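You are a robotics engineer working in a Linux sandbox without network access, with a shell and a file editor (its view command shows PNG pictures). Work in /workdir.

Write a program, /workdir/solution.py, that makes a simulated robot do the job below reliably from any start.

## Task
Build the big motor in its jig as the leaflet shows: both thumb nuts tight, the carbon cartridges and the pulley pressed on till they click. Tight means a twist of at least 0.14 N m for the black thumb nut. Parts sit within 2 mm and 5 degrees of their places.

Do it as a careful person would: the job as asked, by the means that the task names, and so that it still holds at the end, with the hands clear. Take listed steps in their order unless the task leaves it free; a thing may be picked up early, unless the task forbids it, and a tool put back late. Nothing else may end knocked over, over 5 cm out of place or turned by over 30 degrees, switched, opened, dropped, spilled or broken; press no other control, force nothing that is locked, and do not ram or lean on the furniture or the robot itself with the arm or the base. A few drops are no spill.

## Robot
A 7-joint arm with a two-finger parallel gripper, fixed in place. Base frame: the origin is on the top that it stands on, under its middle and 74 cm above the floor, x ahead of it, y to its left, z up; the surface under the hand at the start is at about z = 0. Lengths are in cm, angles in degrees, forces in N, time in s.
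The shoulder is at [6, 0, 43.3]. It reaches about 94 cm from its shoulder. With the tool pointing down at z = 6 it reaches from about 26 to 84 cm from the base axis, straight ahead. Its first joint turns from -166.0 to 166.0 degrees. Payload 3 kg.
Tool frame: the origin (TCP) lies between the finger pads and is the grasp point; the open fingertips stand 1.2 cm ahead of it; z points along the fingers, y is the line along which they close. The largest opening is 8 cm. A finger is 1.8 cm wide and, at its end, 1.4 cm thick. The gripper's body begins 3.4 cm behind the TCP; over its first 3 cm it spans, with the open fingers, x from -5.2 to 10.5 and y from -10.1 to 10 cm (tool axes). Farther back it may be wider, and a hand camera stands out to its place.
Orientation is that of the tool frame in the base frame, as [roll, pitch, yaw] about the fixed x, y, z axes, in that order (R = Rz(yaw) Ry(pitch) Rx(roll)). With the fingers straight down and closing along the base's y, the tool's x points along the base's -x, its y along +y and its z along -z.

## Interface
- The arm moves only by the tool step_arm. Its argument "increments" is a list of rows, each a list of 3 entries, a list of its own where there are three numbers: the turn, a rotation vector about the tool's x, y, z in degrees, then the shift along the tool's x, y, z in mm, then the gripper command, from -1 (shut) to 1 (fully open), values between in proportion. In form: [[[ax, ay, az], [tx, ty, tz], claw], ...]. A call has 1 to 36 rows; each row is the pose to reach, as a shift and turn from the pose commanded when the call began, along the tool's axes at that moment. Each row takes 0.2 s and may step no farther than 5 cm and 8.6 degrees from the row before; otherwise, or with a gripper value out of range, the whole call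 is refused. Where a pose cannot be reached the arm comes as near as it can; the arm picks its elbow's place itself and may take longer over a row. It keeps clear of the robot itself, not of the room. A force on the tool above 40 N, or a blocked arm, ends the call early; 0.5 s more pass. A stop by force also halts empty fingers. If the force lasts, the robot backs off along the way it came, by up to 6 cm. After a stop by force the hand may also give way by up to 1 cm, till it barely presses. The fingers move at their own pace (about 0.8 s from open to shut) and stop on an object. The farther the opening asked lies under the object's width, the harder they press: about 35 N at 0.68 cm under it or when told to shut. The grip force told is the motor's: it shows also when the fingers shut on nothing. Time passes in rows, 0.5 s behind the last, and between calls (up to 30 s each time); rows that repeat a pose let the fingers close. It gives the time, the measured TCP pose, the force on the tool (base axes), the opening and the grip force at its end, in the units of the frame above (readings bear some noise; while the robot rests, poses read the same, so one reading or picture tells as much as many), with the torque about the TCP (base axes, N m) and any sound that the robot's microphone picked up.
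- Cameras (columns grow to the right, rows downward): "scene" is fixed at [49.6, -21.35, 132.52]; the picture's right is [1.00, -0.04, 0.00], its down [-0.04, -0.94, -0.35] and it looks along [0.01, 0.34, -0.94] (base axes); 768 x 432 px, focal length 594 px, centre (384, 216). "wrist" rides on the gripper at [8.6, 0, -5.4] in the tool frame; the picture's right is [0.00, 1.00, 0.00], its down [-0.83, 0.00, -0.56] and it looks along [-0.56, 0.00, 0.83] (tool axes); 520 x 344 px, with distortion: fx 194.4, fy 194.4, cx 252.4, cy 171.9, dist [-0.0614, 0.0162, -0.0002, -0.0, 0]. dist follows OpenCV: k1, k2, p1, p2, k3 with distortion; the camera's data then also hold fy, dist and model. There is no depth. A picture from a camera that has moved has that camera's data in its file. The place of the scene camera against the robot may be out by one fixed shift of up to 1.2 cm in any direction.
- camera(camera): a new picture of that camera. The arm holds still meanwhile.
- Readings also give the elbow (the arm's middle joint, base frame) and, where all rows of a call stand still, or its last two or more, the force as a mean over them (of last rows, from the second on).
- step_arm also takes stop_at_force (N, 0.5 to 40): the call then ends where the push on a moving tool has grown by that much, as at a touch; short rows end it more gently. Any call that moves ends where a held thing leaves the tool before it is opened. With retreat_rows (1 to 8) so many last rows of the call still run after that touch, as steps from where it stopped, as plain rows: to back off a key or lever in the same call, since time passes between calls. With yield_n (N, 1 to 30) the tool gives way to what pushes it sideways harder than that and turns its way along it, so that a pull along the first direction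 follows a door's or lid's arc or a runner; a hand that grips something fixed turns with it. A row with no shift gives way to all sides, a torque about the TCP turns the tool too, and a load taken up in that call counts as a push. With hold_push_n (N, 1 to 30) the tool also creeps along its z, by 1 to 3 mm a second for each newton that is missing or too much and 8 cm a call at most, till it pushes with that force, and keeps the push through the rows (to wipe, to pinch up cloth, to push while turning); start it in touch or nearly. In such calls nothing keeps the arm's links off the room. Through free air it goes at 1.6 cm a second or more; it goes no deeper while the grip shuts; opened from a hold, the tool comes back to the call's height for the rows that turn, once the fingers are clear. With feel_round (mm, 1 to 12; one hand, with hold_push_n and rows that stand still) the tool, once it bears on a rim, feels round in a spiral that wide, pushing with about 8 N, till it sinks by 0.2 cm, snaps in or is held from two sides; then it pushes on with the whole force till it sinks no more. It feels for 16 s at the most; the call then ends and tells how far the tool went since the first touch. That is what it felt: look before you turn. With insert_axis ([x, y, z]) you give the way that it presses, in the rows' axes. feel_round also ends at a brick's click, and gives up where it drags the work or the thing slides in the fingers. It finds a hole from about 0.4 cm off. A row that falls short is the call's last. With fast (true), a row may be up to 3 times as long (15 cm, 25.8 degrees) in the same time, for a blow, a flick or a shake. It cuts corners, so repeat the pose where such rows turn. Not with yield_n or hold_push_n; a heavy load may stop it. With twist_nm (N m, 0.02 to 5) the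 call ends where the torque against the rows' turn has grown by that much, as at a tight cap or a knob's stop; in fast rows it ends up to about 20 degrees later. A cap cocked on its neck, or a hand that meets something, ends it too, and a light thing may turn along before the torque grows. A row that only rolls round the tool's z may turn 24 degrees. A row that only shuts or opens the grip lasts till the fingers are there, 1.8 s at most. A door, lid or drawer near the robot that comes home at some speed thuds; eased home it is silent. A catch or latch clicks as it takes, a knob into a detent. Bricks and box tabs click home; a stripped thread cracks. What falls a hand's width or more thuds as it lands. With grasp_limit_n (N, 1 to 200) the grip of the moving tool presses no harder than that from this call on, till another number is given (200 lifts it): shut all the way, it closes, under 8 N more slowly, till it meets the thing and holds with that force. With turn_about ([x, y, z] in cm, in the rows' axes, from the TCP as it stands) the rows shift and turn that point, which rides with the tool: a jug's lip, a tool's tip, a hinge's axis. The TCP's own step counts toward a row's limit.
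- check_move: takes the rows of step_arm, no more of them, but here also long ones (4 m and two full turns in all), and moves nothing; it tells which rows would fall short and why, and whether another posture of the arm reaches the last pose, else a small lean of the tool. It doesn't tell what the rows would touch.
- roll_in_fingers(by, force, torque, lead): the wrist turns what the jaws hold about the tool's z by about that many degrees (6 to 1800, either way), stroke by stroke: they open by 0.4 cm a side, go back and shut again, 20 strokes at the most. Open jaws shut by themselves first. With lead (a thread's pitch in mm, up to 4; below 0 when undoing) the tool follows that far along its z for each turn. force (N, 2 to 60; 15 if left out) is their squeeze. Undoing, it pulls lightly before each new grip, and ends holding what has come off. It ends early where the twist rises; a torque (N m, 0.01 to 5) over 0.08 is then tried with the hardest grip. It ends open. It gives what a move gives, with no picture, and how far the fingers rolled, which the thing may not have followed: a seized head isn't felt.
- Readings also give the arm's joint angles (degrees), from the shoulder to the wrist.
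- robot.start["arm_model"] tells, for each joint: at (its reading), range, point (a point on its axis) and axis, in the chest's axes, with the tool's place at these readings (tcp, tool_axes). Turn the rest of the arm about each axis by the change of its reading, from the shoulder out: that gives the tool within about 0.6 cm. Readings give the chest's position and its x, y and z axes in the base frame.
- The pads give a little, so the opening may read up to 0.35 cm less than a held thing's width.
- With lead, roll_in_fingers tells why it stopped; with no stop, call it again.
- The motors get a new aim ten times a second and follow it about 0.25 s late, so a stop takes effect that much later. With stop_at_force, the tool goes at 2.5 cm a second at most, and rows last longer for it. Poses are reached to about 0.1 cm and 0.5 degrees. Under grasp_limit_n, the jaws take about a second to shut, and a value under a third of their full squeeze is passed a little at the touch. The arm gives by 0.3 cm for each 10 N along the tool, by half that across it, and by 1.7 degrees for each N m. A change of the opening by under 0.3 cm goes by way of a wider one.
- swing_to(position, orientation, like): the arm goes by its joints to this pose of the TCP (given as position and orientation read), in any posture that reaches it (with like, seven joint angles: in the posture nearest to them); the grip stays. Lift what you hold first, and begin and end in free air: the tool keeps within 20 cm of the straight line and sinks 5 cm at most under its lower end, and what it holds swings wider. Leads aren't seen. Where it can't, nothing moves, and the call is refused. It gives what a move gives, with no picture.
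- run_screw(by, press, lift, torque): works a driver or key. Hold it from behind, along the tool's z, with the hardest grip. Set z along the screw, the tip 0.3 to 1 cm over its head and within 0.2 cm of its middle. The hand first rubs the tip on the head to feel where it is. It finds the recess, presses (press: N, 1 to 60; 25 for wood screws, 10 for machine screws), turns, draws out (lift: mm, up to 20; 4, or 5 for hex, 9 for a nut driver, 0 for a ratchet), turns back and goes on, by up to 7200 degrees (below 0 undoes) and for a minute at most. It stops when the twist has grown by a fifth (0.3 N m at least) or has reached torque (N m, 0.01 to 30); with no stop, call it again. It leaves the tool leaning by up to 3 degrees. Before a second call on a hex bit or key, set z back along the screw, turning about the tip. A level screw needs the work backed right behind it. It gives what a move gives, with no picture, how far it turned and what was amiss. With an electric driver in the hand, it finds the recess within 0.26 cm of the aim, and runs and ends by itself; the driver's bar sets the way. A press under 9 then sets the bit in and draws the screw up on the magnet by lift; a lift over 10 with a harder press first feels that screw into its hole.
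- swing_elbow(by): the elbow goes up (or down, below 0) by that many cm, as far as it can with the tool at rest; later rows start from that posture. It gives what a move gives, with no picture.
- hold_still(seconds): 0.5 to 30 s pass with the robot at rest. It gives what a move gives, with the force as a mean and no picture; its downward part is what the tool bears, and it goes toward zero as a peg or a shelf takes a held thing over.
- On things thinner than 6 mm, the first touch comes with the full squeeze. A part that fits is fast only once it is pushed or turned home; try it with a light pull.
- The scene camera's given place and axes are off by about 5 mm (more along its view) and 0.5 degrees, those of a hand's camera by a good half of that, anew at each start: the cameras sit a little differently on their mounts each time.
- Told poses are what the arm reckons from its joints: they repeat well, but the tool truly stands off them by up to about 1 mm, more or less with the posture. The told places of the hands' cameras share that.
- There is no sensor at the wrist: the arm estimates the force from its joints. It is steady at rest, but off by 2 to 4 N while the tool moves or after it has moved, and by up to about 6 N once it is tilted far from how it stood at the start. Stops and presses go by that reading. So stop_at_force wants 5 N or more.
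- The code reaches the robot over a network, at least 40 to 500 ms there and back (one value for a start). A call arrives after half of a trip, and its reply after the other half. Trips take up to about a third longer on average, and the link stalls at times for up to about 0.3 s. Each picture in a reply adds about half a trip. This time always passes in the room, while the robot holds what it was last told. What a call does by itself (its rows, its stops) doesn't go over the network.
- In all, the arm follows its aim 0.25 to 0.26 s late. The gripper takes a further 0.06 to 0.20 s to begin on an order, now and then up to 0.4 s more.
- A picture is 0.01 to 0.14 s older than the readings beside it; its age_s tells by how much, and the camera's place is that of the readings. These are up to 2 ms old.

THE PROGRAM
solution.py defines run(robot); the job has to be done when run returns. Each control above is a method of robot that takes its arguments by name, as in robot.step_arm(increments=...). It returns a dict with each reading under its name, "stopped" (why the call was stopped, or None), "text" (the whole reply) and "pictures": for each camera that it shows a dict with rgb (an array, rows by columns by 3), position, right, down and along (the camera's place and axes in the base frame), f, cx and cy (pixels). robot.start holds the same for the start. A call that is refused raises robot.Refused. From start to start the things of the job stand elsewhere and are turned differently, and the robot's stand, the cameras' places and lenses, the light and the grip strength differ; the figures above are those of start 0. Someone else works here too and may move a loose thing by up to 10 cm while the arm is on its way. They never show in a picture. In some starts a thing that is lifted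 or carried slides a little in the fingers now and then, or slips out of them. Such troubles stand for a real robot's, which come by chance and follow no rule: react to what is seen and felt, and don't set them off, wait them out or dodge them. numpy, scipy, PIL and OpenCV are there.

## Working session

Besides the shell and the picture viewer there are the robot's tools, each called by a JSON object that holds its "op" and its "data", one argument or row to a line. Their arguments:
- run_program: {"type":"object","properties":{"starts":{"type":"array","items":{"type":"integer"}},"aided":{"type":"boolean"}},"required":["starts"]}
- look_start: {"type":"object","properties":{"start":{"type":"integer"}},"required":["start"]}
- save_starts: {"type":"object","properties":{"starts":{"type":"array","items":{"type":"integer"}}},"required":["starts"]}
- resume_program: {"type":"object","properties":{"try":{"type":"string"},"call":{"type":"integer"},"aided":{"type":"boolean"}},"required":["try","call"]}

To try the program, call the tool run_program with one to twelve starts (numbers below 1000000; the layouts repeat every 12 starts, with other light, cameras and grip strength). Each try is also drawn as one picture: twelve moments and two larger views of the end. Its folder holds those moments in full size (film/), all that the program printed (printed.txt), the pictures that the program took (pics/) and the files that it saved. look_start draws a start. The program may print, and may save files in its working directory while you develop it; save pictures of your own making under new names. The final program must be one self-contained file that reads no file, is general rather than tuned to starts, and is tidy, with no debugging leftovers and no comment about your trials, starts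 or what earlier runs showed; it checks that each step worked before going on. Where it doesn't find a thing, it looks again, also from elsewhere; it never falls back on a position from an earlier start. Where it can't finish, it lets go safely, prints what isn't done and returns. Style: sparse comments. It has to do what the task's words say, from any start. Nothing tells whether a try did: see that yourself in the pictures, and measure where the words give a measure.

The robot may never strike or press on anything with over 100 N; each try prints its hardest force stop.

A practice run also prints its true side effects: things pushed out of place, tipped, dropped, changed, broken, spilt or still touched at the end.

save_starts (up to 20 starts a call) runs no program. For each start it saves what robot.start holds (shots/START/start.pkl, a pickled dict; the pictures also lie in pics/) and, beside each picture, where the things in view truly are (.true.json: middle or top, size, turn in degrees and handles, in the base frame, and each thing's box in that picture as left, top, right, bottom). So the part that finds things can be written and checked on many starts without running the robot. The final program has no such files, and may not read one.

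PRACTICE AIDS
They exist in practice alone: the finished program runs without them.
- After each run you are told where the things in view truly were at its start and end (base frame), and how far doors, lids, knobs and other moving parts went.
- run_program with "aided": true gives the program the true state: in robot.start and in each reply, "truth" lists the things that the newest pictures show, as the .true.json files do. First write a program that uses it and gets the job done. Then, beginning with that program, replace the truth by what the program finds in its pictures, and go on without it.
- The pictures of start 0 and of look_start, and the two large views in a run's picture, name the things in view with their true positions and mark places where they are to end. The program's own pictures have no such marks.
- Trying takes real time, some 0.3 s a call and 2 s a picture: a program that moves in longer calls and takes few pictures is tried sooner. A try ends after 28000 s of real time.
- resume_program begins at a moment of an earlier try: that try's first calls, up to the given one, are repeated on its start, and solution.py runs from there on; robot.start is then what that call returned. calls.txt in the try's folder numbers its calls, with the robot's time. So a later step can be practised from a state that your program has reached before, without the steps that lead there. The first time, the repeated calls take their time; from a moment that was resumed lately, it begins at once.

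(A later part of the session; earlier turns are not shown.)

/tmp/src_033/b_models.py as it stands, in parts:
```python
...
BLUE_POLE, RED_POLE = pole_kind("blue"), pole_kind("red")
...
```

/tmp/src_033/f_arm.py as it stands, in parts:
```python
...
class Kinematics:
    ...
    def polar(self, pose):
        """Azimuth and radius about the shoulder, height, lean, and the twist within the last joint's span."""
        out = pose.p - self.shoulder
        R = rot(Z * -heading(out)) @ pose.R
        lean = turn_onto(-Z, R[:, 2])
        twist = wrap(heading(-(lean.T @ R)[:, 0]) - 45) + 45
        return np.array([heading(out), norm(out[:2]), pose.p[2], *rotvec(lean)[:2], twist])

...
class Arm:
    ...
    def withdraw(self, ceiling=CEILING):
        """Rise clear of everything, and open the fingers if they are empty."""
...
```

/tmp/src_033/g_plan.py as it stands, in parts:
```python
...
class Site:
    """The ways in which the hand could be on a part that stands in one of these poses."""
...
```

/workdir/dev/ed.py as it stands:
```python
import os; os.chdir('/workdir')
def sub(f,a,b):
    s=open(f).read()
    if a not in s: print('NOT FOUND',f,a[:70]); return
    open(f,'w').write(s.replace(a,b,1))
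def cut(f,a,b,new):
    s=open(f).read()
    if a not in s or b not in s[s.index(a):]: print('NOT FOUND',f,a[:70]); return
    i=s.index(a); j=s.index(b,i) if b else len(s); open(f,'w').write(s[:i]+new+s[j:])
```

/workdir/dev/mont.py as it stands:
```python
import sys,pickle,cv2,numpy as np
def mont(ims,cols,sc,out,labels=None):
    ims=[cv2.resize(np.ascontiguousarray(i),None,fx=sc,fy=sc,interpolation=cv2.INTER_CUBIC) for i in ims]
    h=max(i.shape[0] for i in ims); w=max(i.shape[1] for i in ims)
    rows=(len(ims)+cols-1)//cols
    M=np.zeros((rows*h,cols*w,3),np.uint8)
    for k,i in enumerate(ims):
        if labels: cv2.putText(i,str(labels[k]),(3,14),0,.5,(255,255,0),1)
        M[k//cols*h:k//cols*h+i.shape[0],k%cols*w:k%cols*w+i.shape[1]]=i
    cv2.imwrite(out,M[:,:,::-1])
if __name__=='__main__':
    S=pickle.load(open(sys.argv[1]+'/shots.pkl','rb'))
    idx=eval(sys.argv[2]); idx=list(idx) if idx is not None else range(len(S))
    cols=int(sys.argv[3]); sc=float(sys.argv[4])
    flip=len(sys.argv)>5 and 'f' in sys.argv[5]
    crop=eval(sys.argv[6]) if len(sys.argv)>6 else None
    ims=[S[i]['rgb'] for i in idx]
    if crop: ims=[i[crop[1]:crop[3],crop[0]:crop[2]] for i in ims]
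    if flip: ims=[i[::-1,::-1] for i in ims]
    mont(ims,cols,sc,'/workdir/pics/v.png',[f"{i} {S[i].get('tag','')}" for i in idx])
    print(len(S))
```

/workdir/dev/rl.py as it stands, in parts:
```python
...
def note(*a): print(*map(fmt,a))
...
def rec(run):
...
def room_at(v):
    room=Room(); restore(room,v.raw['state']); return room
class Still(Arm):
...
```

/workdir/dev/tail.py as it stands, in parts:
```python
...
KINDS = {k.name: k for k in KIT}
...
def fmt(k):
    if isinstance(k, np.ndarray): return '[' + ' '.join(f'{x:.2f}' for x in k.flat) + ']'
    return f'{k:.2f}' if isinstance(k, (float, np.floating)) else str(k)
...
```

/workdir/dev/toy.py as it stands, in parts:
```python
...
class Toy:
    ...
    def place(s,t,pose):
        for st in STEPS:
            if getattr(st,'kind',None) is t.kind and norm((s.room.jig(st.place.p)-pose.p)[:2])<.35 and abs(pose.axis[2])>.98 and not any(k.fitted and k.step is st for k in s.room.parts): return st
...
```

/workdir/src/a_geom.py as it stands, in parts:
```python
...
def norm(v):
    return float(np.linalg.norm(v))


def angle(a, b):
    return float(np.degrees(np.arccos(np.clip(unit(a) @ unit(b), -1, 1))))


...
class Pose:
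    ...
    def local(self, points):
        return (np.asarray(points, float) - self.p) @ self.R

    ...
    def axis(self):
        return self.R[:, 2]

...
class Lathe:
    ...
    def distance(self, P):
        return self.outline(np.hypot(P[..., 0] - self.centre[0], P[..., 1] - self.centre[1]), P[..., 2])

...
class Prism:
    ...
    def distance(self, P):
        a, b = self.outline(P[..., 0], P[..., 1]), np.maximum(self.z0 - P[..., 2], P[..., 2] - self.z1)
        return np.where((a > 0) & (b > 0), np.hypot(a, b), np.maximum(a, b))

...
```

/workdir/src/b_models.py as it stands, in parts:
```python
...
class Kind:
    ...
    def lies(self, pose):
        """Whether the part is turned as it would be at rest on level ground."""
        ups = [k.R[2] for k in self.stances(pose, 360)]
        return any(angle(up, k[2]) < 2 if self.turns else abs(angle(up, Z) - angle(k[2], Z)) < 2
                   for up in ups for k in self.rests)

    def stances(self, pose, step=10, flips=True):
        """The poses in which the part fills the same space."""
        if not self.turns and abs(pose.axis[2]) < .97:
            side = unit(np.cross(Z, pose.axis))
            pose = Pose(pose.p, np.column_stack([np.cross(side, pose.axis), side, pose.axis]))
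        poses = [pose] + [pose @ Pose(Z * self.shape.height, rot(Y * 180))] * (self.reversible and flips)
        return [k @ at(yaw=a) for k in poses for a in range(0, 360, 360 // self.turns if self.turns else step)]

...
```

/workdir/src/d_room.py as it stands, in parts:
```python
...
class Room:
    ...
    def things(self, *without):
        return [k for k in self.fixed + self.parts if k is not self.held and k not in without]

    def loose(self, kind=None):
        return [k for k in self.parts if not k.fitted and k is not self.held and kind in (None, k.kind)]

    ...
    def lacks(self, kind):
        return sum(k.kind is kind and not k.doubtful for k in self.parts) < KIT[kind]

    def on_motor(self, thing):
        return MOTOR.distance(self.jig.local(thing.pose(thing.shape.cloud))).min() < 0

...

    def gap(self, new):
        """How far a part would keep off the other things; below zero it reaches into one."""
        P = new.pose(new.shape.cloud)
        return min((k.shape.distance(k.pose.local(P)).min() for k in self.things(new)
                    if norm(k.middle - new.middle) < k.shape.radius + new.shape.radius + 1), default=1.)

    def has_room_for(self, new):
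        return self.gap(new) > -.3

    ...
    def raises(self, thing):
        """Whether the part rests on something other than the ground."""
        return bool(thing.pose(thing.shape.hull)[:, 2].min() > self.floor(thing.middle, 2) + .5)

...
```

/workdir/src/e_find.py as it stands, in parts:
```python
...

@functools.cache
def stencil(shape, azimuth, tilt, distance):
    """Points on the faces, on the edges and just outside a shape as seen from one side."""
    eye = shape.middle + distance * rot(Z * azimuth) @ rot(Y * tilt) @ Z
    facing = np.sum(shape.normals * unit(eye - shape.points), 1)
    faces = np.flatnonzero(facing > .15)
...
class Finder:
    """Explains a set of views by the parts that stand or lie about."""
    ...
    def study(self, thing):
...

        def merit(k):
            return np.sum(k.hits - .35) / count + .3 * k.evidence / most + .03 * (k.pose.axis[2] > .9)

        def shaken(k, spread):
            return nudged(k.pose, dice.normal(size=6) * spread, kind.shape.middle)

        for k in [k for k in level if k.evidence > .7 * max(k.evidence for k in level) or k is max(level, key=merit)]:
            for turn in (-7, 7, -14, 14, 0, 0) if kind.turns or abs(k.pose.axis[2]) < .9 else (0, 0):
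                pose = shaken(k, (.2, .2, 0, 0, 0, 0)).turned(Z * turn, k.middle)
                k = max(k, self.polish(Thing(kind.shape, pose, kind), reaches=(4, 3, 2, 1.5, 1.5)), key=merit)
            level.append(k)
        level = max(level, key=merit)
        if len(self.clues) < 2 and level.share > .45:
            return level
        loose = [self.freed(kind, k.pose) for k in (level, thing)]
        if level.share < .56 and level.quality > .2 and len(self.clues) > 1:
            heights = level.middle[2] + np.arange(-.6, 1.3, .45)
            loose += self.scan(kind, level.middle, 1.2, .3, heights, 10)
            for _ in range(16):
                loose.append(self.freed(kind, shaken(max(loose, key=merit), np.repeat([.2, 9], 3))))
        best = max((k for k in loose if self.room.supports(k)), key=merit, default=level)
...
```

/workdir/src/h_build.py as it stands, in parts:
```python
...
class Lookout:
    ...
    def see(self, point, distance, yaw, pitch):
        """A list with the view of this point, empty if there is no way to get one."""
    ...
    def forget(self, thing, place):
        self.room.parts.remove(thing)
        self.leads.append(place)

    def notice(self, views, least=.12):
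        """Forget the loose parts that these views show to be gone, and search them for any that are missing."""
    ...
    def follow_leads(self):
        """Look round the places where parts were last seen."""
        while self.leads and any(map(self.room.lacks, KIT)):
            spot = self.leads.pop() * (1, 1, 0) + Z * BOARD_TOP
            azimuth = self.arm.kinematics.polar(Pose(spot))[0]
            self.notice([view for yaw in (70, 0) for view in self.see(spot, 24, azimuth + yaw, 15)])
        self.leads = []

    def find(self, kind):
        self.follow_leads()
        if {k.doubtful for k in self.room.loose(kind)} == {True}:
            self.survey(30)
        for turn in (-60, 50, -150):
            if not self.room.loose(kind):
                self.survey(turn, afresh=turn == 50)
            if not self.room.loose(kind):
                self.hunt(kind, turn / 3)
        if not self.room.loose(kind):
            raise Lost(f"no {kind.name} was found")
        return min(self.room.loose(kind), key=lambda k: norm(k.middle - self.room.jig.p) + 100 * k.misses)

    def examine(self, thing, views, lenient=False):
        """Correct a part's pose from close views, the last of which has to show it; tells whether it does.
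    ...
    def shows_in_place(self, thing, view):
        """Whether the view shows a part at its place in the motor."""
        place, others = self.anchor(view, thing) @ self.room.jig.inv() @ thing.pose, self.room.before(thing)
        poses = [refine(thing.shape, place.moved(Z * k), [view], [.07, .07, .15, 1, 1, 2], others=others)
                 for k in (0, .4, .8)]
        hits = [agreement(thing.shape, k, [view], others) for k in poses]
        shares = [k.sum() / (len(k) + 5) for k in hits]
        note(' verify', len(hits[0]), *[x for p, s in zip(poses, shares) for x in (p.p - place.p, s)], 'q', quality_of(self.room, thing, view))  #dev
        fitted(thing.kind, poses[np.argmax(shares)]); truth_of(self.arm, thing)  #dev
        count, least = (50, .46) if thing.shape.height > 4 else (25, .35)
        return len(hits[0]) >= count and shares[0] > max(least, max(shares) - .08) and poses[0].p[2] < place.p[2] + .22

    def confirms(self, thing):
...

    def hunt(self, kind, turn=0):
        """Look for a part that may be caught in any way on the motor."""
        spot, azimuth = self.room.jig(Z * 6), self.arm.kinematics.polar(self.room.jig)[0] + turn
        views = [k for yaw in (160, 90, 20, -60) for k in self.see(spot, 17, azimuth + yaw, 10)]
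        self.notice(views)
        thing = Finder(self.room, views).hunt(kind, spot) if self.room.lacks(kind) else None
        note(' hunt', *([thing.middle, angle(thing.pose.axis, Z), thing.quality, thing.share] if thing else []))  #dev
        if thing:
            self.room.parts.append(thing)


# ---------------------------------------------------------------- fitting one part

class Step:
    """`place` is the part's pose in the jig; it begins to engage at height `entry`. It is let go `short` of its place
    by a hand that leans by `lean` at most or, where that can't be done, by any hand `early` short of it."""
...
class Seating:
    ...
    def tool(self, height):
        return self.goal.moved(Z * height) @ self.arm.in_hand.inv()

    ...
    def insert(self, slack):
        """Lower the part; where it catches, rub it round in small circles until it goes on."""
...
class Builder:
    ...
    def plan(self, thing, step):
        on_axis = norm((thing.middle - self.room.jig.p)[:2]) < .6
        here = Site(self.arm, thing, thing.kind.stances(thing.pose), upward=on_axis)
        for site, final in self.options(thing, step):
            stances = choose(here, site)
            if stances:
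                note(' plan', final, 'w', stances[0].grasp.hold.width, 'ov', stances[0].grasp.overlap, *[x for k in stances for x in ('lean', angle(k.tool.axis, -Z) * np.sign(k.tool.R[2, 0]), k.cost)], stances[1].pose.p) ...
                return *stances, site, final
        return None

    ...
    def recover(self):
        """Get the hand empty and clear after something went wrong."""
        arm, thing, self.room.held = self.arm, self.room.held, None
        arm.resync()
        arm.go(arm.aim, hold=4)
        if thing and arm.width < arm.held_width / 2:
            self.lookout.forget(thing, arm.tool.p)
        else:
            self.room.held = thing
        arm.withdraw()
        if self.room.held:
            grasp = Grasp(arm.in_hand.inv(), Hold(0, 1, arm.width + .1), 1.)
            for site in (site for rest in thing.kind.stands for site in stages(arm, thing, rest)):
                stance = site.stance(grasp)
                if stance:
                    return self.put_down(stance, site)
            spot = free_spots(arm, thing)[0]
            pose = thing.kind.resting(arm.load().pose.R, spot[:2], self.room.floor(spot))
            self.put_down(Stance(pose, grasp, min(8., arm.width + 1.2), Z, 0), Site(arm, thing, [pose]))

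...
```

```bash
cd /workdir; awk '/^STEP 5/{on=1} /^STEP 3/{if(on) exit} on' runs/035_start108/log.txt | grep -v "anchor\|slide\|study\|cand\|^$" | cut -c1-150 | head -120; grep -n "STOPPED" runs/035_start108/log.txt | cut -c1-200
```

```text
STEP 5 housing call 200 t 334.70 cpu 72.02 MB 260 [-7, 26, 36, 136, -33, 33, 6] #46
 verify 49 [0.01 0.04 0.06] 0.79 [-0.06 0.00 0.34] 0.76 [-0.02 0.01 0.78] 0.43 q [0.22 0.21] #47
 verify 60 [-0.02 0.01 0.03] 0.68 [0.03 -0.06 0.34] 0.69 [-0.00 -0.02 0.79] 0.48 q [0.07 0.14] #48
 verify 9 [0.04 0.01 -0.00] 0.60 [0.03 0.01 0.40] 0.48 [0.02 0.02 0.85] 0.57 q [-0.05 0.00] #49
 verify 51 [-0.00 -0.03 -0.01] 0.58 [0.01 -0.00 0.38] 0.60 [0.00 -0.00 0.82] 0.41 q [-0.06 0.08] #50
 plan False w 1.28 ov 0.76 lean 0.00 2.01 lean 0.00 0.00 [45.98 11.95 -0.00] #50
 grip [0.01 -0.01 0.00] 1.22 1.28 [-1.20 -1.40 -0.20] #50
 inhand 1.18 0.80 [-0.05 0.00 0.01] [0.01 -2.03 0.00] w 1.22 #51
 put [0.07 -0.00 -0.00] [0.50 -1.60 0.50] #51
 plan False w 0.80 ov 1.87 lean -36.00 2.88 lean 41.00 3.51 [55.33 2.87 1.18] #51
 grip [-0.03 0.06 -0.05] 0.78 0.80 [0.30 -0.60 -0.40] #51
 inhand 1.02 0.44 [-0.01 0.04 -0.03] [0.12 -1.37 -0.42] w 0.78 #52
 put [-0.01 0.01 -0.10] [1.20 0.40 -0.90] #52
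 hunt [45.93 26.97 4.90] 0.20 0.54 0.70 #56
 exam [-0.50 0.82 -1.01] tilt 0.00 q 0.21 h 0.47 0.45 83 last [-0.00 -0.00 -0.00] #57
 exam [1.57 0.96 2.06] tilt 90.00 q 0.46 h 0.47 0.49 107 last [-0.00 -0.00 -0.00] #58
 plan False w 4.20 ov 1.24 lean -2.99 0.64 lean -3.00 0.13 [36.54 6.55 2.26] #58
 exam [1.11 -0.01 0.00] tilt 89.99 q 0.50 h 0.38 0.41 104 last [0.00 -0.01 0.00] #59
 plan False w 4.20 ov 1.24 lean -2.99 0.61 lean -3.00 0.13 [36.54 6.55 2.26] #59
 exam [-0.31 0.03 0.01] tilt 90.02 q 0.50 h 0.41 0.42 96 last [0.01 0.01 0.00] #60
 grip [0.08 0.00 -0.03] 0.00 4.20 [0.10 0.20 0.40] #60
TROUBLE the fingers missed the red pole piece 479.30 stops so far: 1, the hardest at 40 N [-17.3, 51.7, 43.2, 127.5, -74.2, 30.8, -6.8] #60
STEP 2 red pole piece call 264 t 484.40 cpu 121.70 MB 260 [-28, 42, 57, 134, -62, 36, -14] #60
 verify 88 [-0.04 0.02 0.08] 0.65 [-0.04 -0.04 0.33] 0.66 [-0.07 -0.02 0.66] 0.62 q [0.61 0.87] #61
 exam [1.41 0.24 -0.01] tilt 90.00 q 0.59 h 0.49 0.47 90 last [-0.00 0.00 -0.00] #62
 exam [-2.69 1.20 0.14] tilt 90.00 q 0.43 h 0.32 0.32 89 last [0.00 -0.02 -0.00] #63
 exam [-0.35 -2.56 -2.18] tilt 0.01 q 0.19 h 0.43 0.41 68 last [0.00 -0.01 0.00] #64
 plan True w 0.77 ov 1.20 lean 0.01 0.29 lean 0.00 0.73 [45.95 25.45 2.80] #64
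 exam [0.14 2.73 2.17] tilt 90.01 q 0.26 h 0.32 0.34 132 last [0.01 0.02 -0.00] #65
TROUBLE the red pole piece can't be gripped where it is 509.10 stops so far: 1, the hardest at 40 N [-28.0, 58.5, 54.0, 127.1, -80.6, 44.2, -80.3] #65
STEP 2 red pole piece call 280 t 544.50 cpu 164.88 MB 271 [-35, 51, 64, 132, -71, 48, -85] #65
  swung [-12.80 25.10 72.90 159.10 -51.50 58.20 9.90] [60.6, -12.9, 0.0, 144.3, 0.0, 48.6, -45.2] (0.0342564818093105, 0.09105213232771613) stops so f
 verify 0 [0.00 0.00 0.00] 0.00 [0.00 0.00 0.40] 0.00 [0.00 0.00 0.80] 0.00 q [0.00 0.00] #74
 verify 111 [0.04 0.07 0.08] 0.69 [0.12 0.00 0.37] 0.70 [0.12 -0.08 0.65] 0.65 q [0.62 0.74] #75
 exam [4.12 -1.77 -0.12] tilt 90.01 q 0.57 h 0.46 0.47 103 last [0.00 0.00 0.00] #84
 exam [0.00 0.13 -0.18] tilt 88.99 q 0.35 h 0.54 0.62 86 last [0.00 0.00 -0.00] #85
 exam [-1.28 -0.11 0.16] tilt 90.01 q 0.30 h 0.44 0.46 97 last [0.01 0.02 0.00] #86
 plan False w 0.77 ov 1.12 lean -37.18 7.09 lean 54.00 5.42 [35.07 10.46 -0.00] #86
 exam [-0.53 -0.03 -0.02] tilt 90.01 q 0.27 h 0.39 0.45 123 last [0.02 -0.03 -0.00] #87
 plan False w 0.77 ov 0.64 lean -37.18 7.32 lean 54.00 5.42 [35.07 10.46 -0.00] #87
 exam [-0.27 0.05 -0.00] tilt 90.01 q 0.26 h 0.38 0.24 124 last [-0.01 0.02 -0.00] #88
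 hunt [45.89 26.69 5.43] 7.09 0.51 0.67 #102
 exam [-0.15 -0.54 -1.35] tilt 0.02 q 0.42 h 0.70 0.69 83 last [0.00 -0.02 0.00] #103
 exam [-0.78 5.00 -0.99] tilt 90.00 q 0.23 h 0.53 0.47 47 last [-0.00 0.01 -0.00] #104
 exam [2.37 -2.20 0.99] tilt 0.01 q 0.37 h 0.54 0.54 108 last [0.00 0.00 0.00] #105
 exam [-5.22 -0.19 1.28] tilt 62.44 q 0.68 h 0.51 0.52 139 last [0.00 -0.00 0.00] #106
 exam [2.93 -1.22 -1.28] tilt 0.06 q 0.39 h 0.40 0.48 90 last [0.00 0.01 -0.00] #107
 weak 0.40 0.39 #107
 exam [3.62 0.80 2.05] tilt 90.00 q 0.24 h 0.47 0.47 96 last [-0.00 0.00 0.00] #116
 exam [1.61 0.05 -0.01] tilt 89.99 q 0.46 h 0.40 0.38 117 last [0.03 0.02 -0.00] #117
 exam [-3.79 1.55 0.15] tilt 90.00 q 0.38 h 0.36 0.34 69 last [-0.00 0.01 0.00] #118
TROUBLE the red pole piece can't be gripped where it is 816.20 stops so far: 1, the hardest at 40 N [64.1, 28.3, -19.1, 141.0, 50.9, 5.3, -21.4] #118
STEP 2 red pole piece call 455 t 850.90 cpu 295.71 MB 289 [72, 24, -28, 144, 44, 9, -15] #118
 verify 0 [0.00 0.00 0.00] 0.00 [0.00 0.00 0.40] 0.00 [0.00 0.00 0.80] 0.00 q [0.00 0.00] #127
 verify 97 [-0.02 -0.01 -0.01] 0.32 [0.03 -0.11 0.35] 0.35 [0.00 -0.03 0.75] 0.37 q [0.33 0.75] #128
 verify 127 [-0.02 0.03 -0.00] 0.41 [0.01 -0.01 0.40] 0.38 [-0.00 -0.05 0.78] 0.37 q [0.24 0.70] #129
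 verify 162 [0.00 -0.04 -0.10] 0.36 [-0.07 -0.00 0.35] 0.39 [-0.03 0.03 0.80] 0.36 q [0.03 0.66] #130
 verify 121 [-0.00 0.03 -0.02] 0.42 [-0.02 -0.01 0.37] 0.39 [-0.01 0.02 0.80] 0.38 q [0.13 0.72] #131
 exam [-0.39 -0.04 -0.00] tilt 90.00 q 0.52 h 0.42 0.42 101 last [-0.00 -0.00 -0.00] #132
 exam [-0.04 0.05 0.00] tilt 90.00 q 0.34 h 0.44 0.42 66 last [0.00 0.01 0.00] #133
 found red pole piece [47.63 30.23 3.45] 90.00 0.60 #134
 exam [2.48 -0.77 -0.00] tilt 90.02 q 0.10 h 0.37 0.50 74 last [0.00 0.02 0.00] #134
 verify 136 [0.02 -0.01 0.02] 0.23 [-0.03 -0.10 0.31] 0.38 [-0.03 -0.05 0.78] 0.32 q [0.28 0.80] #135
 verify 117 [-0.00 0.00 0.01] 0.27 [0.00 -0.02 0.39] 0.33 [0.02 -0.03 0.77] 0.32 q [0.28 0.73] #136
 verify 126 [-0.04 0.04 -0.00] 0.34 [0.03 -0.06 0.37] 0.31 [0.01 -0.05 0.76] 0.33 q [0.26 0.72] #137
 verify 144 [0.00 -0.02 -0.07] 0.34 [-0.10 0.03 0.44] 0.37 [-0.03 0.04 0.80] 0.35 q [-0.01 0.63] #138
 verify 121 [-0.01 0.03 -0.03] 0.43 [0.01 0.01 0.38] 0.41 [-0.03 0.03 0.78] 0.38 q [0.23 0.75] #139
 gone red pole piece [47.63 30.23 3.45] -0.48 3.35 #143
 hunt [45.94 23.56 5.09] 4.81 0.48 0.67 #143
 exam [-0.27 0.12 0.30] tilt 5.98 q 0.51 h 0.74 0.73 146 last [-0.00 0.00 0.00] #150
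 found red pole piece [47.15 31.72 2.45] 90.00 0.62 #151
 exam [0.15 0.06 -0.24] tilt 6.95 q 0.56 h 0.70 0.74 70 last [0.00 -0.02 0.00] #151
 gone red pole piece [47.15 31.72 2.45] -0.66 0.93 #152
 exam [-0.03 -0.08 -0.05] tilt 5.92 q 0.49 h 0.67 0.73 129 last [0.01 -0.02 -0.00] #152
 plan True w 0.77 ov 1.04 lean 5.92 0.57 lean 0.00 0.20 [45.95 25.45 2.80] #152
 exam [0.02 0.03 0.04] tilt 6.08 q 0.48 h 0.67 0.70 145 last [0.02 -0.00 0.01] #153
 grip [0.02 0.03 0.00] 0.78 0.77 [1.00 -0.20 0.50] #153
 inhand 1.44 0.91 [-0.00 0.04 -0.02] [0.63 0.19 0.70] w 0.76 #154
 inhand 1.45 0.88 [0.02 -0.00 -0.02] [-0.10 0.22 -0.03] w 0.76 #155
  drop 0.22 #155
 inhand 1.37 0.88 [-0.00 -0.00 -0.01] [0.29 0.04 -0.03] w 0.74 #156
  down? 0.32 0.12 #156
 inhand 1.40 0.85 [0.02 0.00 -0.01] [0.00 0.23 -0.07] w 0.74 #157
  drop 0.32 #157
 inhand 1.39 0.86 [0.02 -0.00 -0.01] [-0.03 0.11 0.05] w 0.74 #158
  down? 0.08 0.30 #158
 verify 114 [-0.02 0.06 0.04] 0.79 [-0.08 0.04 0.24] 0.79 [-0.03 0.05 0.78] 0.55 q [0.53 0.65] #159
STEP 2 red pole piece call 600 t 1101.50 cpu 353.66 MB 289 [90, 33, -52, 139, 58, 31, -10] #159
 hunt [45.99 27.03 4.98] 0.62 0.52 0.72 #173
 exam [-0.16 0.39 -1.07] tilt 0.04 q 0.53 h 0.57 0.57 84 last [0.00 -0.00 0.00] #174
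 plan True w 0.77 ov 1.04 lean -0.04 1.19 lean 0.00 0.22 [45.95 25.45 2.80] #174
 exam [0.09 2.73 2.19] tilt 90.00 q 0.32 h 0.36 0.36 113 last [-0.01 -0.00 -0.00] #175
 exam [-0.07 0.04 0.00] tilt 90.00 q 0.29 h 0.31 0.32 113 last [-0.01 0.00 0.00] #176
 exam [-0.01 -2.22 -2.21] tilt 0.01 q 0.49 h 0.39 0.48 116 last [-0.01 -0.01 -0.00] #177
 exam [2.23 0.83 2.07] tilt 90.00 q 0.36 h 0.39 0.44 110 last [0.00 0.01 -0.00] #178
 weak 0.39 0.36 #178
 exam [-1.33 -0.17 -0.00] tilt 90.00 q 0.49 h 0.46 0.46 100 last [0.00 0.01 -0.00] #187
 exam [0.05 0.02 0.00] tilt 89.99 q 0.15 h 0.41 0.38 107 last [0.02 -0.00 -0.00] #188
 exam [1.46 0.08 0.02] tilt 90.01 q 0.26 h 0.43 0.42 91 last [-0.01 0.04 0.00] #189
 plan False w 4.20 ov 1.24 lean -2.97 0.50 lean -3.00 0.13 [36.54 6.55 2.26] #189
 exam [0.04 -0.04 -0.00] tilt 90.02 q 0.34 h 0.40 0.36 97 last [0.01 0.01 -0.00] #190
 grip [-0.03 0.03 0.01] 0.00 4.20 [-0.10 0.20 0.00] #190
TROUBLE the fingers missed the red pole piece 1297.90 stops so far: 1, the hardest at 40 N [53.4, 37.5, -11.8, 130.8, 42.3, 13.7, -87.1] #190
STEP 2 red pole piece call 715 t 1303.10 cpu 439.25 MB 291 [63, 24, -24, 137, 32, 22, -78] #190
 verify 0 [0.00 0.00 0.00] 0.00 [0.00 0.00 0.40] 0.00 [0.00 0.00 0.80] 0.00 q [0.00 0.00] #199
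 verify 108 [0.07 0.08 0.05] 0.72 [0.13 0.02 0.37] 0.67 [0.13 -0.07 0.71] 0.57 q [0.62 0.72] #200
 exam [-0.54 2.99 -0.02] tilt 89.98 q 0.15 h 0.44 0.44 116 last [-0.00 -0.00 0.00] #209
 exam [0.69 -0.30 -2.06] tilt 0.01 q 0.53 h 0.37 0.55 43 last [0.00 -0.00 0.00] #210
 exam [-2.54 -4.35 1.03] tilt 0.28 q 0.67 h 0.66 0.76 108 last [-0.01 -0.01 0.00] #211
 plan True w 0.77 ov 1.04 lean 0.28 0.35 lean 0.00 0.22 [45.95 25.45 2.80] #211
 exam [-0.01 0.03 0.01] tilt 0.57 q 0.65 h 0.66 0.72 142 last [0.00 0.01 0.00] #212
 grip [-0.06 -0.01 0.07] 0.76 0.77 [0.80 -1.10 -0.10] #212
 inhand 1.40 0.88 [-0.03 -0.01 -0.01] [0.30 -0.19 0.94] w 0.76 #213
 inhand 1.32 0.86 [0.02 -0.02 -0.00] [-0.28 -0.04 0.33] w 0.76 #214
  drop 0.28 #214
 inhand 1.32 0.84 [-0.02 -0.01 -0.02] [-0.16 -0.24 0.82] w 0.74 #215
  down? 0.05 0.30 #215
 verify 102 [-0.04 -0.00 0.02] 0.68 [-0.09 0.01 0.28] 0.67 [-0.08 0.01 0.74] 0.54 q [0.53 0.65] #216
34:   STOPPED stops so far: 1, the hardest at 40 N | stopped in row 1: the force on the tool passed its limit at 40 N (the readings are from after the stop); the commanded pose is now the measured one
```

```bash
cd /workdir; awk '$1>=503 && $1<=516' runs/035_start116/moves.txt | cut -c1-260
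```

```text
503 check_move 6 {} None None None None None None None
504 step_arm 23 {} 1008.0 [47.91, -11.87, 13.17] [-179.9, 9.8, -114.9] [2.1, 3.5, 0.0] 8.0 [-31.7, 21.8, 15.3, 147.3, 21.7, 11.0, -103.9] None
505 camera 0 {'camera': 'wrist'} None None None None None None None
506 step_arm 22 {} 1017.6 [47.16, -6.31, 7.19] [166.4, -41.4, -34.9] [0.7, 4.6, 2.3] 3.29 [67.7, 67.8, -47.9, 152.7, -1.3, -24.5, -96.5] None
507 camera 0 {'camera': 'wrist'} None None None None None None None
508 step_arm 36 {} 1032.2 [51.28, -8.23, 17.72] [-165.7, -16.0, 134.6] [-0.3, 2.0, -0.5] 2.89 [51.7, 43.5, -60.7, 126.5, 40.3, 61.7, 5.5] None
509 step_arm 6 {} 1034.2 [51.46, -8.34, 7.84] [-161.9, -16.3, 122.7] [0.8, 2.6, 0.1] 2.89 [41.7, 56.1, -49.2, 119.2, 50.0, 60.2, 12.1] None
510 camera 0 {'camera': 'wrist'} None None None None None None None
511 step_arm 36 {} 1048.5 [47.3, -6.54, 17.28] [175.7, -39.5, -50.4] [2.1, -0.3, 0.4] 3.29 [74.8, 46.3, -64.0, 161.3, -6.3, -14.2, -98.9] None
512 step_arm 6 {} 1050.4 [47.25, -6.4, 11.28] [166.6, -41.2, -35.8] [0.1, 0.6, 1.3] 3.31 [70.6, 61.1, -54.2, 156.6, -6.5, -21.7, -97.1] stopped in row 6: the force on the tool passed its limit at 40 N (the readings are from after the stop); the commanded pose 
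513 step_arm 5 {} 1052.2 [47.25, -6.39, 11.3] [166.8, -41.1, -35.9] [-1.1, 0.9, 1.1] 3.29 [70.6, 61.0, -54.3, 156.7, -6.5, -21.8, -97.1] None
514 step_arm 3 {} 1053.6 [47.19, -6.36, 13.8] [166.8, -41.1, -35.9] [2.1, 1.2, -0.1] 3.29 [73.1, 56.8, -58.4, 159.0, -8.0, -19.9, -99.2] None
515 step_arm 1 {} 1054.5 [47.22, -6.29, 17.29] [166.8, -41.0, -35.9] [2.4, 1.8, -0.6] 3.29 [77.8, 51.2, -65.2, 161.7, -9.9, -16.5, -102.5] None
516 step_arm 2 {} 1056.1 [47.19, -6.32, 17.27] [166.8, -41.1, -35.9] [3.5, 1.0, -1.2] 7.94 [77.8, 51.4, -65.2, 161.7, -9.8, -16.5, -102.4] None
```

```bash
cd /workdir; sed -n 26,40p runs/035_start108/log.txt | cut -c1-200; grep -n "40 N" runs/035_start108/moves.txt | head -2 | cut -c1-20; n=$(grep "40 N" runs/035_start108/moves.txt | head -1 | cut -d' ' -f1); awk -v n=$n '$1>=n-9 && $1<=n+5' runs/035_start108/moves.txt | cut -c1-230; for r in 027_start84 027_start86 027_start90; do grep -B2 -A2 STOPPED runs/$r/log.txt | cut -c1-160 | head -8; done
```

```text
 inhand 1.06 0.60 [-0.00 0.01 -0.09] [-0.09 -0.20 -0.00] w 2.15 #20
 anchor [0.02 -0.00 0.00] -0.10 #20
 inhand 1.02 0.49 [0.02 0.00 -0.01] [-0.02 0.23 -0.00] w 2.15 #21
 anchor [0.01 0.00 -0.04] -0.05 #21
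  stop 0.04 [1.30 0.00 2.80] #21
 inhand 0.97 0.46 [0.00 0.00 -0.01] [-0.06 -1.05 0.01] w 2.15 #22
 anchor [-0.03 0.00 -0.04] -0.08 #22
  down? 0.06 0.40 #22
   STOPPED stops so far: 1, the hardest at 40 N | stopped in row 1: the force on the tool passed its limit at 40 N (the readings are from after the stop); the commanded pose is now the measured one #2
  press [0.04 0.03 -0.02] [0.10 -0.70 -0.10] #22
 verify 108 [-0.00 0.02 0.02] 0.60 [-0.05 -0.04 0.27] 0.60 [-0.02 0.01 0.81] 0.38 q [0.00 0.00] #23
STEP 1 blue pole piece call 86 t 139.30 cpu 40.31 MB 260 [11, 21, 18, 141, -18, 20, 6] #23
 exam [-0.07 -0.02 0.01] tilt 0.15 q 0.83 h 0.76 0.76 143 last [-0.00 0.00 0.00] #24
 plan True w 0.77 ov 1.40 lean -0.15 1.62 lean 0.00 1.09 [45.95 25.45 2.80] #24
  study 0.75 0.71 0.75 0.70 False 2 #25
74:74 step_arm 1 {} 
65 step_arm 2 {'stop_at_force': 12} 110.5 [45.89, 25.39, 12.89] [179.7, -0.4, -140.0] [0.6, -0.3, 0.2] 2.15 [13.4, 25.9, 15.2, 139.5, -22.1, 17.1, 8.4] None
66 step_arm 16 {'stop_at_force': 8} 114.3 [45.83, 25.41, 5.47] [179.7, -0.4, -140.0] [0.6, -0.6, 0.0] 2.15 [20.6, 38.2, 7.0, 134.3, -27.0, 9.1, 12.8] None
67 camera 0 {'camera': 'wrist'} None None None None None None None
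68 step_arm 2 {'stop_at_force': 12} 116.9 [45.85, 25.44, 5.22] [179.7, -0.4, -140.0] [-0.7, -0.5, 0.9] 2.15 [20.8, 38.6, 6.8, 134.1, -27.1, 8.9, 12.9] None
69 step_arm 2 {'stop_at_force': 12} 117.9 [45.92, 25.36, 5.22] [179.7, -0.4, -140.0] [0.8, -0.3, -0.6] 2.15 [20.6, 38.7, 6.8, 134.0, -27.1, 8.9, 12.8] None
70 step_arm 2 {'stop_at_force': 12} 118.9 [45.95, 25.44, 5.19] [179.7, -0.4, -140.0] [0.6, -0.8, 0.0] 2.15 [20.7, 38.7, 6.8, 133.9, -27.0, 9.0, 12.8] None
71 step_arm 2 {'stop_at_force': 12} 119.9 [45.93, 25.46, 4.87] [179.7, -0.4, -140.0] [1.7, -0.1, -0.6] 2.15 [20.9, 39.3, 6.6, 133.6, -27.1, 8.7, 12.9] None
72 step_arm 2 {'stop_at_force': 7} 120.9 [45.99, 25.46, 4.55] [179.7, -0.3, -140.0] [1.3, 0.0, 2.8] 2.15 [21.2, 39.8, 6.3, 133.4, -27.2, 8.3, 13.0] None
73 camera 0 {'camera': 'wrist'} None None None None None None None
74 step_arm 1 {} 123.4 [45.87, 25.49, 4.53] [179.8, -0.4, -140.0] [1.7, -0.1, -0.8] 3.51 [21.6, 39.8, 6.0, 133.4, -27.2, 8.3, 13.3] stopped in row 1: the force on the tool passed its limit at 40 N (the readings are from after the 
75 step_arm 1 {} 125.0 [45.85, 25.52, 4.54] [179.8, -0.4, -140.0] [-0.2, -1.0, -1.1] 2.94 [21.6, 39.8, 6.0, 133.4, -27.2, 8.3, 13.3] None
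76 step_arm 3 {} 126.5 [45.82, 25.5, 5.94] [179.8, -0.4, -140.0] [0.0, -1.5, -1.0] 2.94 [20.6, 37.4, 7.2, 134.7, -26.7, 9.6, 12.8] None
77 step_arm 1 {} 127.2 [45.97, 25.52, 5.93] [179.8, 0.1, -140.0] [-0.2, -1.5, -1.1] 2.94 [20.6, 37.5, 7.0, 134.7, -26.9, 8.9, 12.8] None
78 step_arm 1 {} 128.8 [45.95, 25.52, 5.91] [179.8, 0.1, -140.0] [0.1, -1.0, -0.8] 1.03 [20.6, 37.5, 7.0, 134.7, -26.9, 8.9, 12.8] None
79 step_arm 2 {'stop_at_force': 12} 129.8 [45.95, 25.5, 5.74] [179.8, 0.0, -140.0] [0.4, -0.4, -0.6] 1.03 [20.7, 37.8, 6.9, 134.5, -26.9, 8.8, 12.8] None
 anchor [-0.04 -0.00 -0.06] -0.12 #22
  down? 0.09 0.40 #22
   STOPPED stops so far: 1, the hardest at 40 N | stopped in row 12: the force on the tool passed its limit at 40 N (the readings are from after the stop); the 
  press [-0.06 0.11 0.03] [1.50 0.00 -0.30] #22
 verify 110 [-0.00 0.02 0.02] 0.53 [-0.05 -0.03 0.30] 0.53 [-0.00 0.01 0.84] 0.32 q [0.00 0.00] #23
 anchor [-0.01 -0.01 -0.05] -0.10 #22
  down? 0.07 0.40 #22
   STOPPED stops so far: 1, the hardest at 40 N | stopped in row 1: the force on the tool passed its limit at 40 N (the readings are from after the stop); the c
  press [-0.01 -0.01 0.08] [-1.80 -0.50 1.00] #22
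 verify 96 [0.00 -0.01 -0.03] 0.61 [-0.05 -0.05 0.27] 0.59 [-0.02 0.02 0.80] 0.37 q [0.00 0.00] #23
--
 exam [-0.00 0.04 -0.00] tilt 0.06 q 0.81 h 0.75 0.80 152 last [-0.00 0.02 0.00] #25
 grip [-0.01 -0.01 0.06] 0.76 0.77 [-0.90 0.10 0.10] #25
 grip [0.02 0.01 0.02] 4.18 4.20 [-0.30 0.10 0.20] #30
 inhand 1.38 0.92 [0.01 -0.02 -0.07] [-0.14 0.57 0.04] w 4.18 #31
   STOPPED stops so far: 1, the hardest at 40 N | stopped in row 11: the force on the tool passed its limit at 40 N (the readings are from after the stop); the 
 put [0.07 -0.03 0.01] [-0.90 1.10 -0.20] #31
 exam [-3.94 1.74 -0.21] tilt 89.99 q 0.92 h 0.74 0.73 141 last [0.00 0.00 -0.00] #32
```

```bash
cd /workdir; cat > /tmp/e3.py <<'EOF'
import sys; sys.path.insert(0,'dev')
from ed import *
f='src/h_build.py'
sub(f,'''        count, least = (50, .46) if thing.shape.height > 4 else (25, .35)
        return len(hits[0]) >= count and shares[0] > max(least, max(shares) - .08) and poses[0].p[2] < place.p[2] + .22
''','''        least = .46 if thing.shape.height > 4 else .35
        return len(hits[0]) >= 32 and shares[0] > max(least, max(shares) - .08) and poses[0].p[2] < place.p[2] + .22
''')
cut(f,'    def find(self, kind):','        if {k.doubtful','''    def find(self, kind):
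        if self.room.lacks(kind) and self.room.suspects(kind):
            self.hunt(kind)
        self.follow_leads()
''')
cut(f,'    def hunt(self, kind, turn=0):','\n\n# ----','''    def hunt(self, kind, turn=0):
        """Look for a part that may be caught in any way on the motor. What is found there replaces a doubtful one."""
        room = self.room
        spot, azimuth = room.jig(Z * 6), self.arm.kinematics.polar(room.jig)[0] + turn
        views = [k for yaw in (160, 90, 20, -60) for k in self.see(spot, 17, azimuth + yaw, 10)]
        self.notice(views)
        if room.lacks(kind):
            suspects = room.suspects(kind)
            room.parts = [k for k in room.parts if k not in suspects]
            thing = Finder(room, views).hunt(kind, spot)
            note(' hunt', *([thing.middle, angle(thing.pose.axis, Z), thing.quality, thing.share] if thing else []))  #dev
            if thing:
                thing.misses = sum(k.misses for k in suspects if norm(k.middle - thing.middle) < .7)
            room.parts += [thing] if thing else suspects
''')
sub(f,'''        if thing and arm.width < arm.held_width / 2:
            self.lookout.forget(thing, arm.tool.p)
        else:
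            self.room.held = thing
        arm.withdraw()
        if self.room.held:
''','''        dropped, place = thing and arm.width < arm.held_width / 2, arm.tool.p
        if dropped:
            self.lookout.forget(thing, place)
        else:
            self.room.held = thing
        arm.withdraw()
        if dropped and self.room.off_axis(place) < 8:
            self.lookout.hunt(thing.kind)
        if self.room.held:
''')
sub(f,'''        on_axis = norm((thing.middle - self.room.jig.p)[:2]) < .6
        here = Site(self.arm, thing, thing.kind.stances(thing.pose), upward=on_axis)
''','''        here = Site(self.arm, thing, thing.kind.stances(thing.pose), upward=self.room.off_axis(thing.middle) < .6)
''')
f='src/d_room.py'
sub(f,'''    def on_motor(self, thing):''','''    def suspects(self, kind):
        """Doubtful parts near the motor, which may really be up on it."""
        return [k for k in self.loose(kind) if k.doubtful and self.off_axis(k.middle) < 10]

    def off_axis(self, point):
        return norm((point - self.jig.p)[:2])

    def on_motor(self, thing):''')
cut(f,'    def gap(self, new):','    def has_room_for','''    def gap(self, new, without=()):
        """How far a part would keep off the other things; below zero it reaches into one."""
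        P = new.pose(new.shape.cloud)
        return min((k.shape.distance(k.pose.local(P)).min() for k in self.things(new, *without)
                    if norm(k.middle - new.middle) < k.shape.radius + new.shape.radius + 1), default=1.)

''')
f='src/e_find.py'
sub(f,'''        def merit(k):
            return np.sum(k.hits - .35) / count + .3 * k.evidence / most + .03 * (k.pose.axis[2] > .9)
''','''        @functools.cache
        def merit(k):
            clashes = self.room.gap(k, self.room.loose()) < -.4
            return np.sum(k.hits - .35) / count + .3 * k.evidence / most + .03 * (k.pose.axis[2] > .9) - .3 * clashes
''')
sub(f,'''        if len(self.clues) < 2 and level.share > .45:''','''        if len(self.clues) < 2 and level.share > .45 and kind.lies(thing.pose) and not self.room.raises(thing):''')
EOF
python3 /tmp/e3.py; cat dev/refind.py; cat > dev/reexam.py <<'EOF'
import sys; sys.path.insert(0,'dev')
from rl import *
import rl
def go(run, kind, idx, start=None):
    V=rec(run); arm=Still(V[idx[0]]); L=Lookout(arm); room=arm.room
    thing=min(room.loose(kind), key=lambda k: norm(k.middle-room.jig.p)); views=[]
    print(run, 'prior', fmt(thing.middle), fmt(angle(thing.pose.axis,Z)))
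    for i in idx:
        views.append(V[i]); t=time.process_time(); ok=L.examine(thing, views); print('  ->', ok, fmt(thing.middle), f'{time.process_time()-t:.0f}s')
        if not ok: break
if __name__=='__main__':
    go('035_start116', RED_POLE, [70]); go('035_start116', RED_POLE, [86,87,88]); go('035_start116', RED_POLE, [162,163,164])
    go('035_start108', RED_POLE, [57,58]); go('035_start108', RED_POLE, [103,104]); go('035_start108', RED_POLE, [174]);  go('035_start108', RED_POLE, [62,63,64])
EOF
python3 dev/reexam.py
```

```text
import sys; sys.path.insert(0,'dev')
from rl import *
import re
for d in sys.argv[1:]:
    L=[l for l in open('runs/'+d+'/log.txt') if l.startswith(' found')]
    L=[l for l in L if int(l.split('#')[-1])>17]
    if not L: continue
    V=rec(d); out=[]
    for l in L[:14]:
        n=int(l.split('#')[-1]); p=np.array(re.search(r'\[(.*)\]',l).group(1).split(),float)
        if n+1 not in V: continue
        room=room_at(V[n+1]); t=min(room.parts,key=lambda k:norm(k.middle-p))
        if norm(t.middle-p)>.3: continue
        F=Finder(room,[V[n-1],V[n]]); F.cover(t); F.polish(t)
        out.append(f"{t.kind.name.split()[-1][:4]}#{n} {float(l.split()[-2]):.2f}/{t.share:.2f}")
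    print(d[-3:],' '.join(out),flush=True)
035_start116 prior [48.06 -9.88 4.91] 0.37
  study 0.53 0.54 0.85 0.92 True 2
 exam [0.00 -0.17 0.15] tilt 1.36 q 0.53 h 0.85 0.85 102 last [0.00 -0.00 0.00]
  -> True [48.08 -9.99 5.02] 2s
035_start116 prior [48.08 -9.91 4.93] 0.56
  study 0.57 0.49 0.66 0.70 True 2
 exam [-0.19 0.15 0.11] tilt 2.37 q 0.52 h 0.66 0.66 128 last [-0.00 0.00 0.00]
  -> True [47.96 -9.82 5.04] 2s
  study 0.48 0.48 0.77 0.85 True 28
 exam [0.12 -0.15 -0.12] tilt 0.10 q 0.45 h 0.77 0.85 91 last [-0.01 -0.00 0.00]
  -> True [48.04 -9.90 4.91] 6s
  study 0.54 0.43 0.74 0.95 True 28
 exam [0.02 -0.00 -0.01] tilt 0.16 q 0.48 h 0.74 0.67 135 last [0.01 -0.00 0.00]
  -> True [48.05 -9.90 4.90] 8s
035_start116 prior [48.13 -9.85 4.97] 1.27
  study 0.50 0.47 0.71 0.67 True 2
 exam [-0.05 0.05 0.13] tilt 2.28 q 0.43 h 0.71 0.71 122 last [0.00 -0.00 0.00]
  -> True [48.10 -9.85 5.12] 1s
  study 0.41 0.39 0.74 0.98 True 28
 exam [-0.01 -0.12 -0.15] tilt 0.78 q 0.59 h 0.74 0.79 131 last [-0.01 0.00 0.00]
  -> True [48.09 -9.87 4.92] 5s
  study 0.55 0.43 0.75 1.00 True 28
 exam [-0.01 0.00 -0.00] tilt 0.65 q 0.57 h 0.75 0.77 93 last [-0.01 -0.00 -0.00]
  -> True [48.09 -9.87 4.91] 7s
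035_start108 prior [45.93 26.97 4.90] 0.20
  study 0.47 0.32 0.80 0.79 True 2
 exam [0.12 -0.16 0.20] tilt 1.55 q 0.46 h 0.80 0.80 88 last [-0.00 -0.00 0.00]
  -> True [46.05 26.86 5.07] 2s
  study 0.49 0.45 0.75 0.89 True 28
 exam [-0.19 0.19 -0.18] tilt 1.80 q 0.57 h 0.75 0.73 124 last [0.00 0.01 0.00]
  -> True [45.90 27.00 4.93] 5s
035_start108 prior [45.89 26.69 5.43] 7.09
  study 0.70 0.60 0.70 0.74 True 2
 exam [0.06 -0.03 0.28] tilt 6.73 q 0.43 h 0.70 0.71 130 last [0.01 -0.00 0.00]
  -> True [45.92 26.67 5.69] 1s
  study 0.40 0.34 0.71 0.86 True 28
 exam [-0.00 0.04 -0.26] tilt 7.05 q 0.59 h 0.71 0.79 116 last [0.01 0.01 0.00]
  -> True [45.91 26.70 5.44] 4s
035_start108 prior [45.99 27.03 4.98] 0.62
  study 0.57 0.50 0.71 0.71 True 2
 exam [0.01 -0.09 0.15] tilt 0.83 q 0.44 h 0.71 0.70 109 last [0.00 -0.00 0.00]
  -> True [46.01 26.95 5.11] 2s
035_start108 prior [45.68 28.67 3.46] 90.02
 exam [1.41 0.24 -0.01] tilt 90.00 q 0.59 h 0.49 0.47 90 last [-0.00 0.00 -0.00]
  -> True [47.13 28.96 3.45] 1s
  study 0.32 0.26 0.36 0.26 False 28
 exam [-2.69 1.20 0.14] tilt 90.00 q 0.43 h 0.32 0.32 89 last [0.00 -0.02 -0.00]
  -> True [48.64 28.29 2.45] 5s
  study 0.43 0.18 0.45 0.20 False 2
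 exam [-0.35 -2.56 -2.18] tilt 0.01 q 0.19 h 0.43 0.41 68 last [0.00 -0.01 0.00]
  -> True [46.59 27.60 3.91] 4s
```

```bash
cd /workdir; python3 - <<'EOF'
import sys; sys.path.insert(0,'dev')
from ed import *
sub('src/e_find.py','''        if len(self.clues) < 2 and level.share > .45 and kind.lies(thing.pose) and not self.room.raises(thing):''','''        if len(self.clues) < 2 and level.share > .45 and not (self.room.raises(thing) or self.room.on_motor(thing)):''')
EOF
grep -H "^ hunt" runs/*/log.txt | cut -c1-110 | tail -30
cat > dev/falsehunt.py <<'EOF'
import sys; sys.path.insert(0,'dev')
from rl import *
def note(*a):
    print('    ', ' '.join(map(fmt,a)).split('\n')[1] if a else '')
import rl
run, last = sys.argv[1], int(sys.argv[2]); V=rec(run); views=[V[i] for i in range(last-3,last+1)]
for kind in [KINDS[k] for k in sys.argv[3].split(',')]:
    room=room_at(V[last+1]); t=time.process_time()
    rl.note=note
    th=Finder(room,views).hunt(kind, room.jig(Z*6))
    print(kind.name, th and (fmt(th.middle-room.jig.p), fmt(th.quality), fmt(th.share)), f'{time.process_time()-t:.0f}s', flush=True)
EOF
python3 dev/falsehunt.py 035_start108 56 "ball bearing,armature,brass spacer,motor housing" > /tmp/h1.txt 2>&1 & python3 dev/falsehunt.py 035_start116 69 "ball bearing,armature,brass spacer,motor housing,thumb nut" > /tmp/h2.txt 2>&1; wait; cat /tmp/h1.txt /tmp/h2.txt | cut -c1-150
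```

```text
runs/023_start64/log.txt: hunt #144
runs/023_start64/log.txt: hunt #156
runs/023_start64/log.txt: hunt #168
runs/023_start70/log.txt: hunt #66
runs/023_start70/log.txt: hunt #78
runs/023_start70/log.txt: hunt #90
runs/034_start101/log.txt: hunt [51.35 23.08 4.97] 28.03 0.49 0.66 #20
runs/035_start108/log.txt: hunt [45.93 26.97 4.90] 0.20 0.54 0.70 #56
runs/035_start108/log.txt: hunt [45.89 26.69 5.43] 7.09 0.51 0.67 #102
runs/035_start108/log.txt: hunt [45.94 23.56 5.09] 4.81 0.48 0.67 #143
runs/035_start108/log.txt: hunt [45.99 27.03 4.98] 0.62 0.52 0.72 #173
runs/035_start115/log.txt: hunt [50.95 27.00 4.90] 0.64 0.48 0.68 #59
runs/035_start115/log.txt: hunt [50.95 27.04 4.89] 0.71 0.43 0.72 #75
runs/035_start116/log.txt: hunt [48.06 -9.88 4.91] 0.37 0.56 0.71 #69
runs/035_start116/log.txt: hunt [48.08 -9.91 4.93] 0.56 0.50 0.70 #85
runs/035_start116/log.txt: hunt [48.13 -9.85 4.97] 1.27 0.54 0.70 #161
        cand [47.52 28.96 2.67] 95.80 1.95 0.28 0.52 208 False 
ball bearing ('[0.85 0.76 8.69]', '0.41', '0.42') 7s
        cand [45.94 25.39 3.67] 179.66 2.66 0.10 0.47 624 True 
armature None 9s
        cand [46.29 25.47 3.74] 24.15 0.91 0.15 0.57 169 True 
brass spacer None 6s
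        cand [46.96 25.90 2.93] 59.55 1.60 0.11 0.38 554 True 
motor housing None 8s
        cand [47.93 -10.23 7.98] 59.06 2.38 0.51 0.38 558 True 
ball bearing None 8s
        cand [46.70 -9.45 4.65] 151.49 2.53 0.08 0.39 671 True 
armature None 9s
        cand [47.01 -11.05 2.89] 3.73 0.83 0.14 0.70 105 False 
brass spacer None 6s
        cand [48.32 -11.52 3.18] 61.29 1.78 0.12 0.41 628 False 
motor housing None 8s
        cand [46.73 -10.68 4.51] 62.74 0.45 0.10 0.54 255 True 
thumb nut None 7s
```

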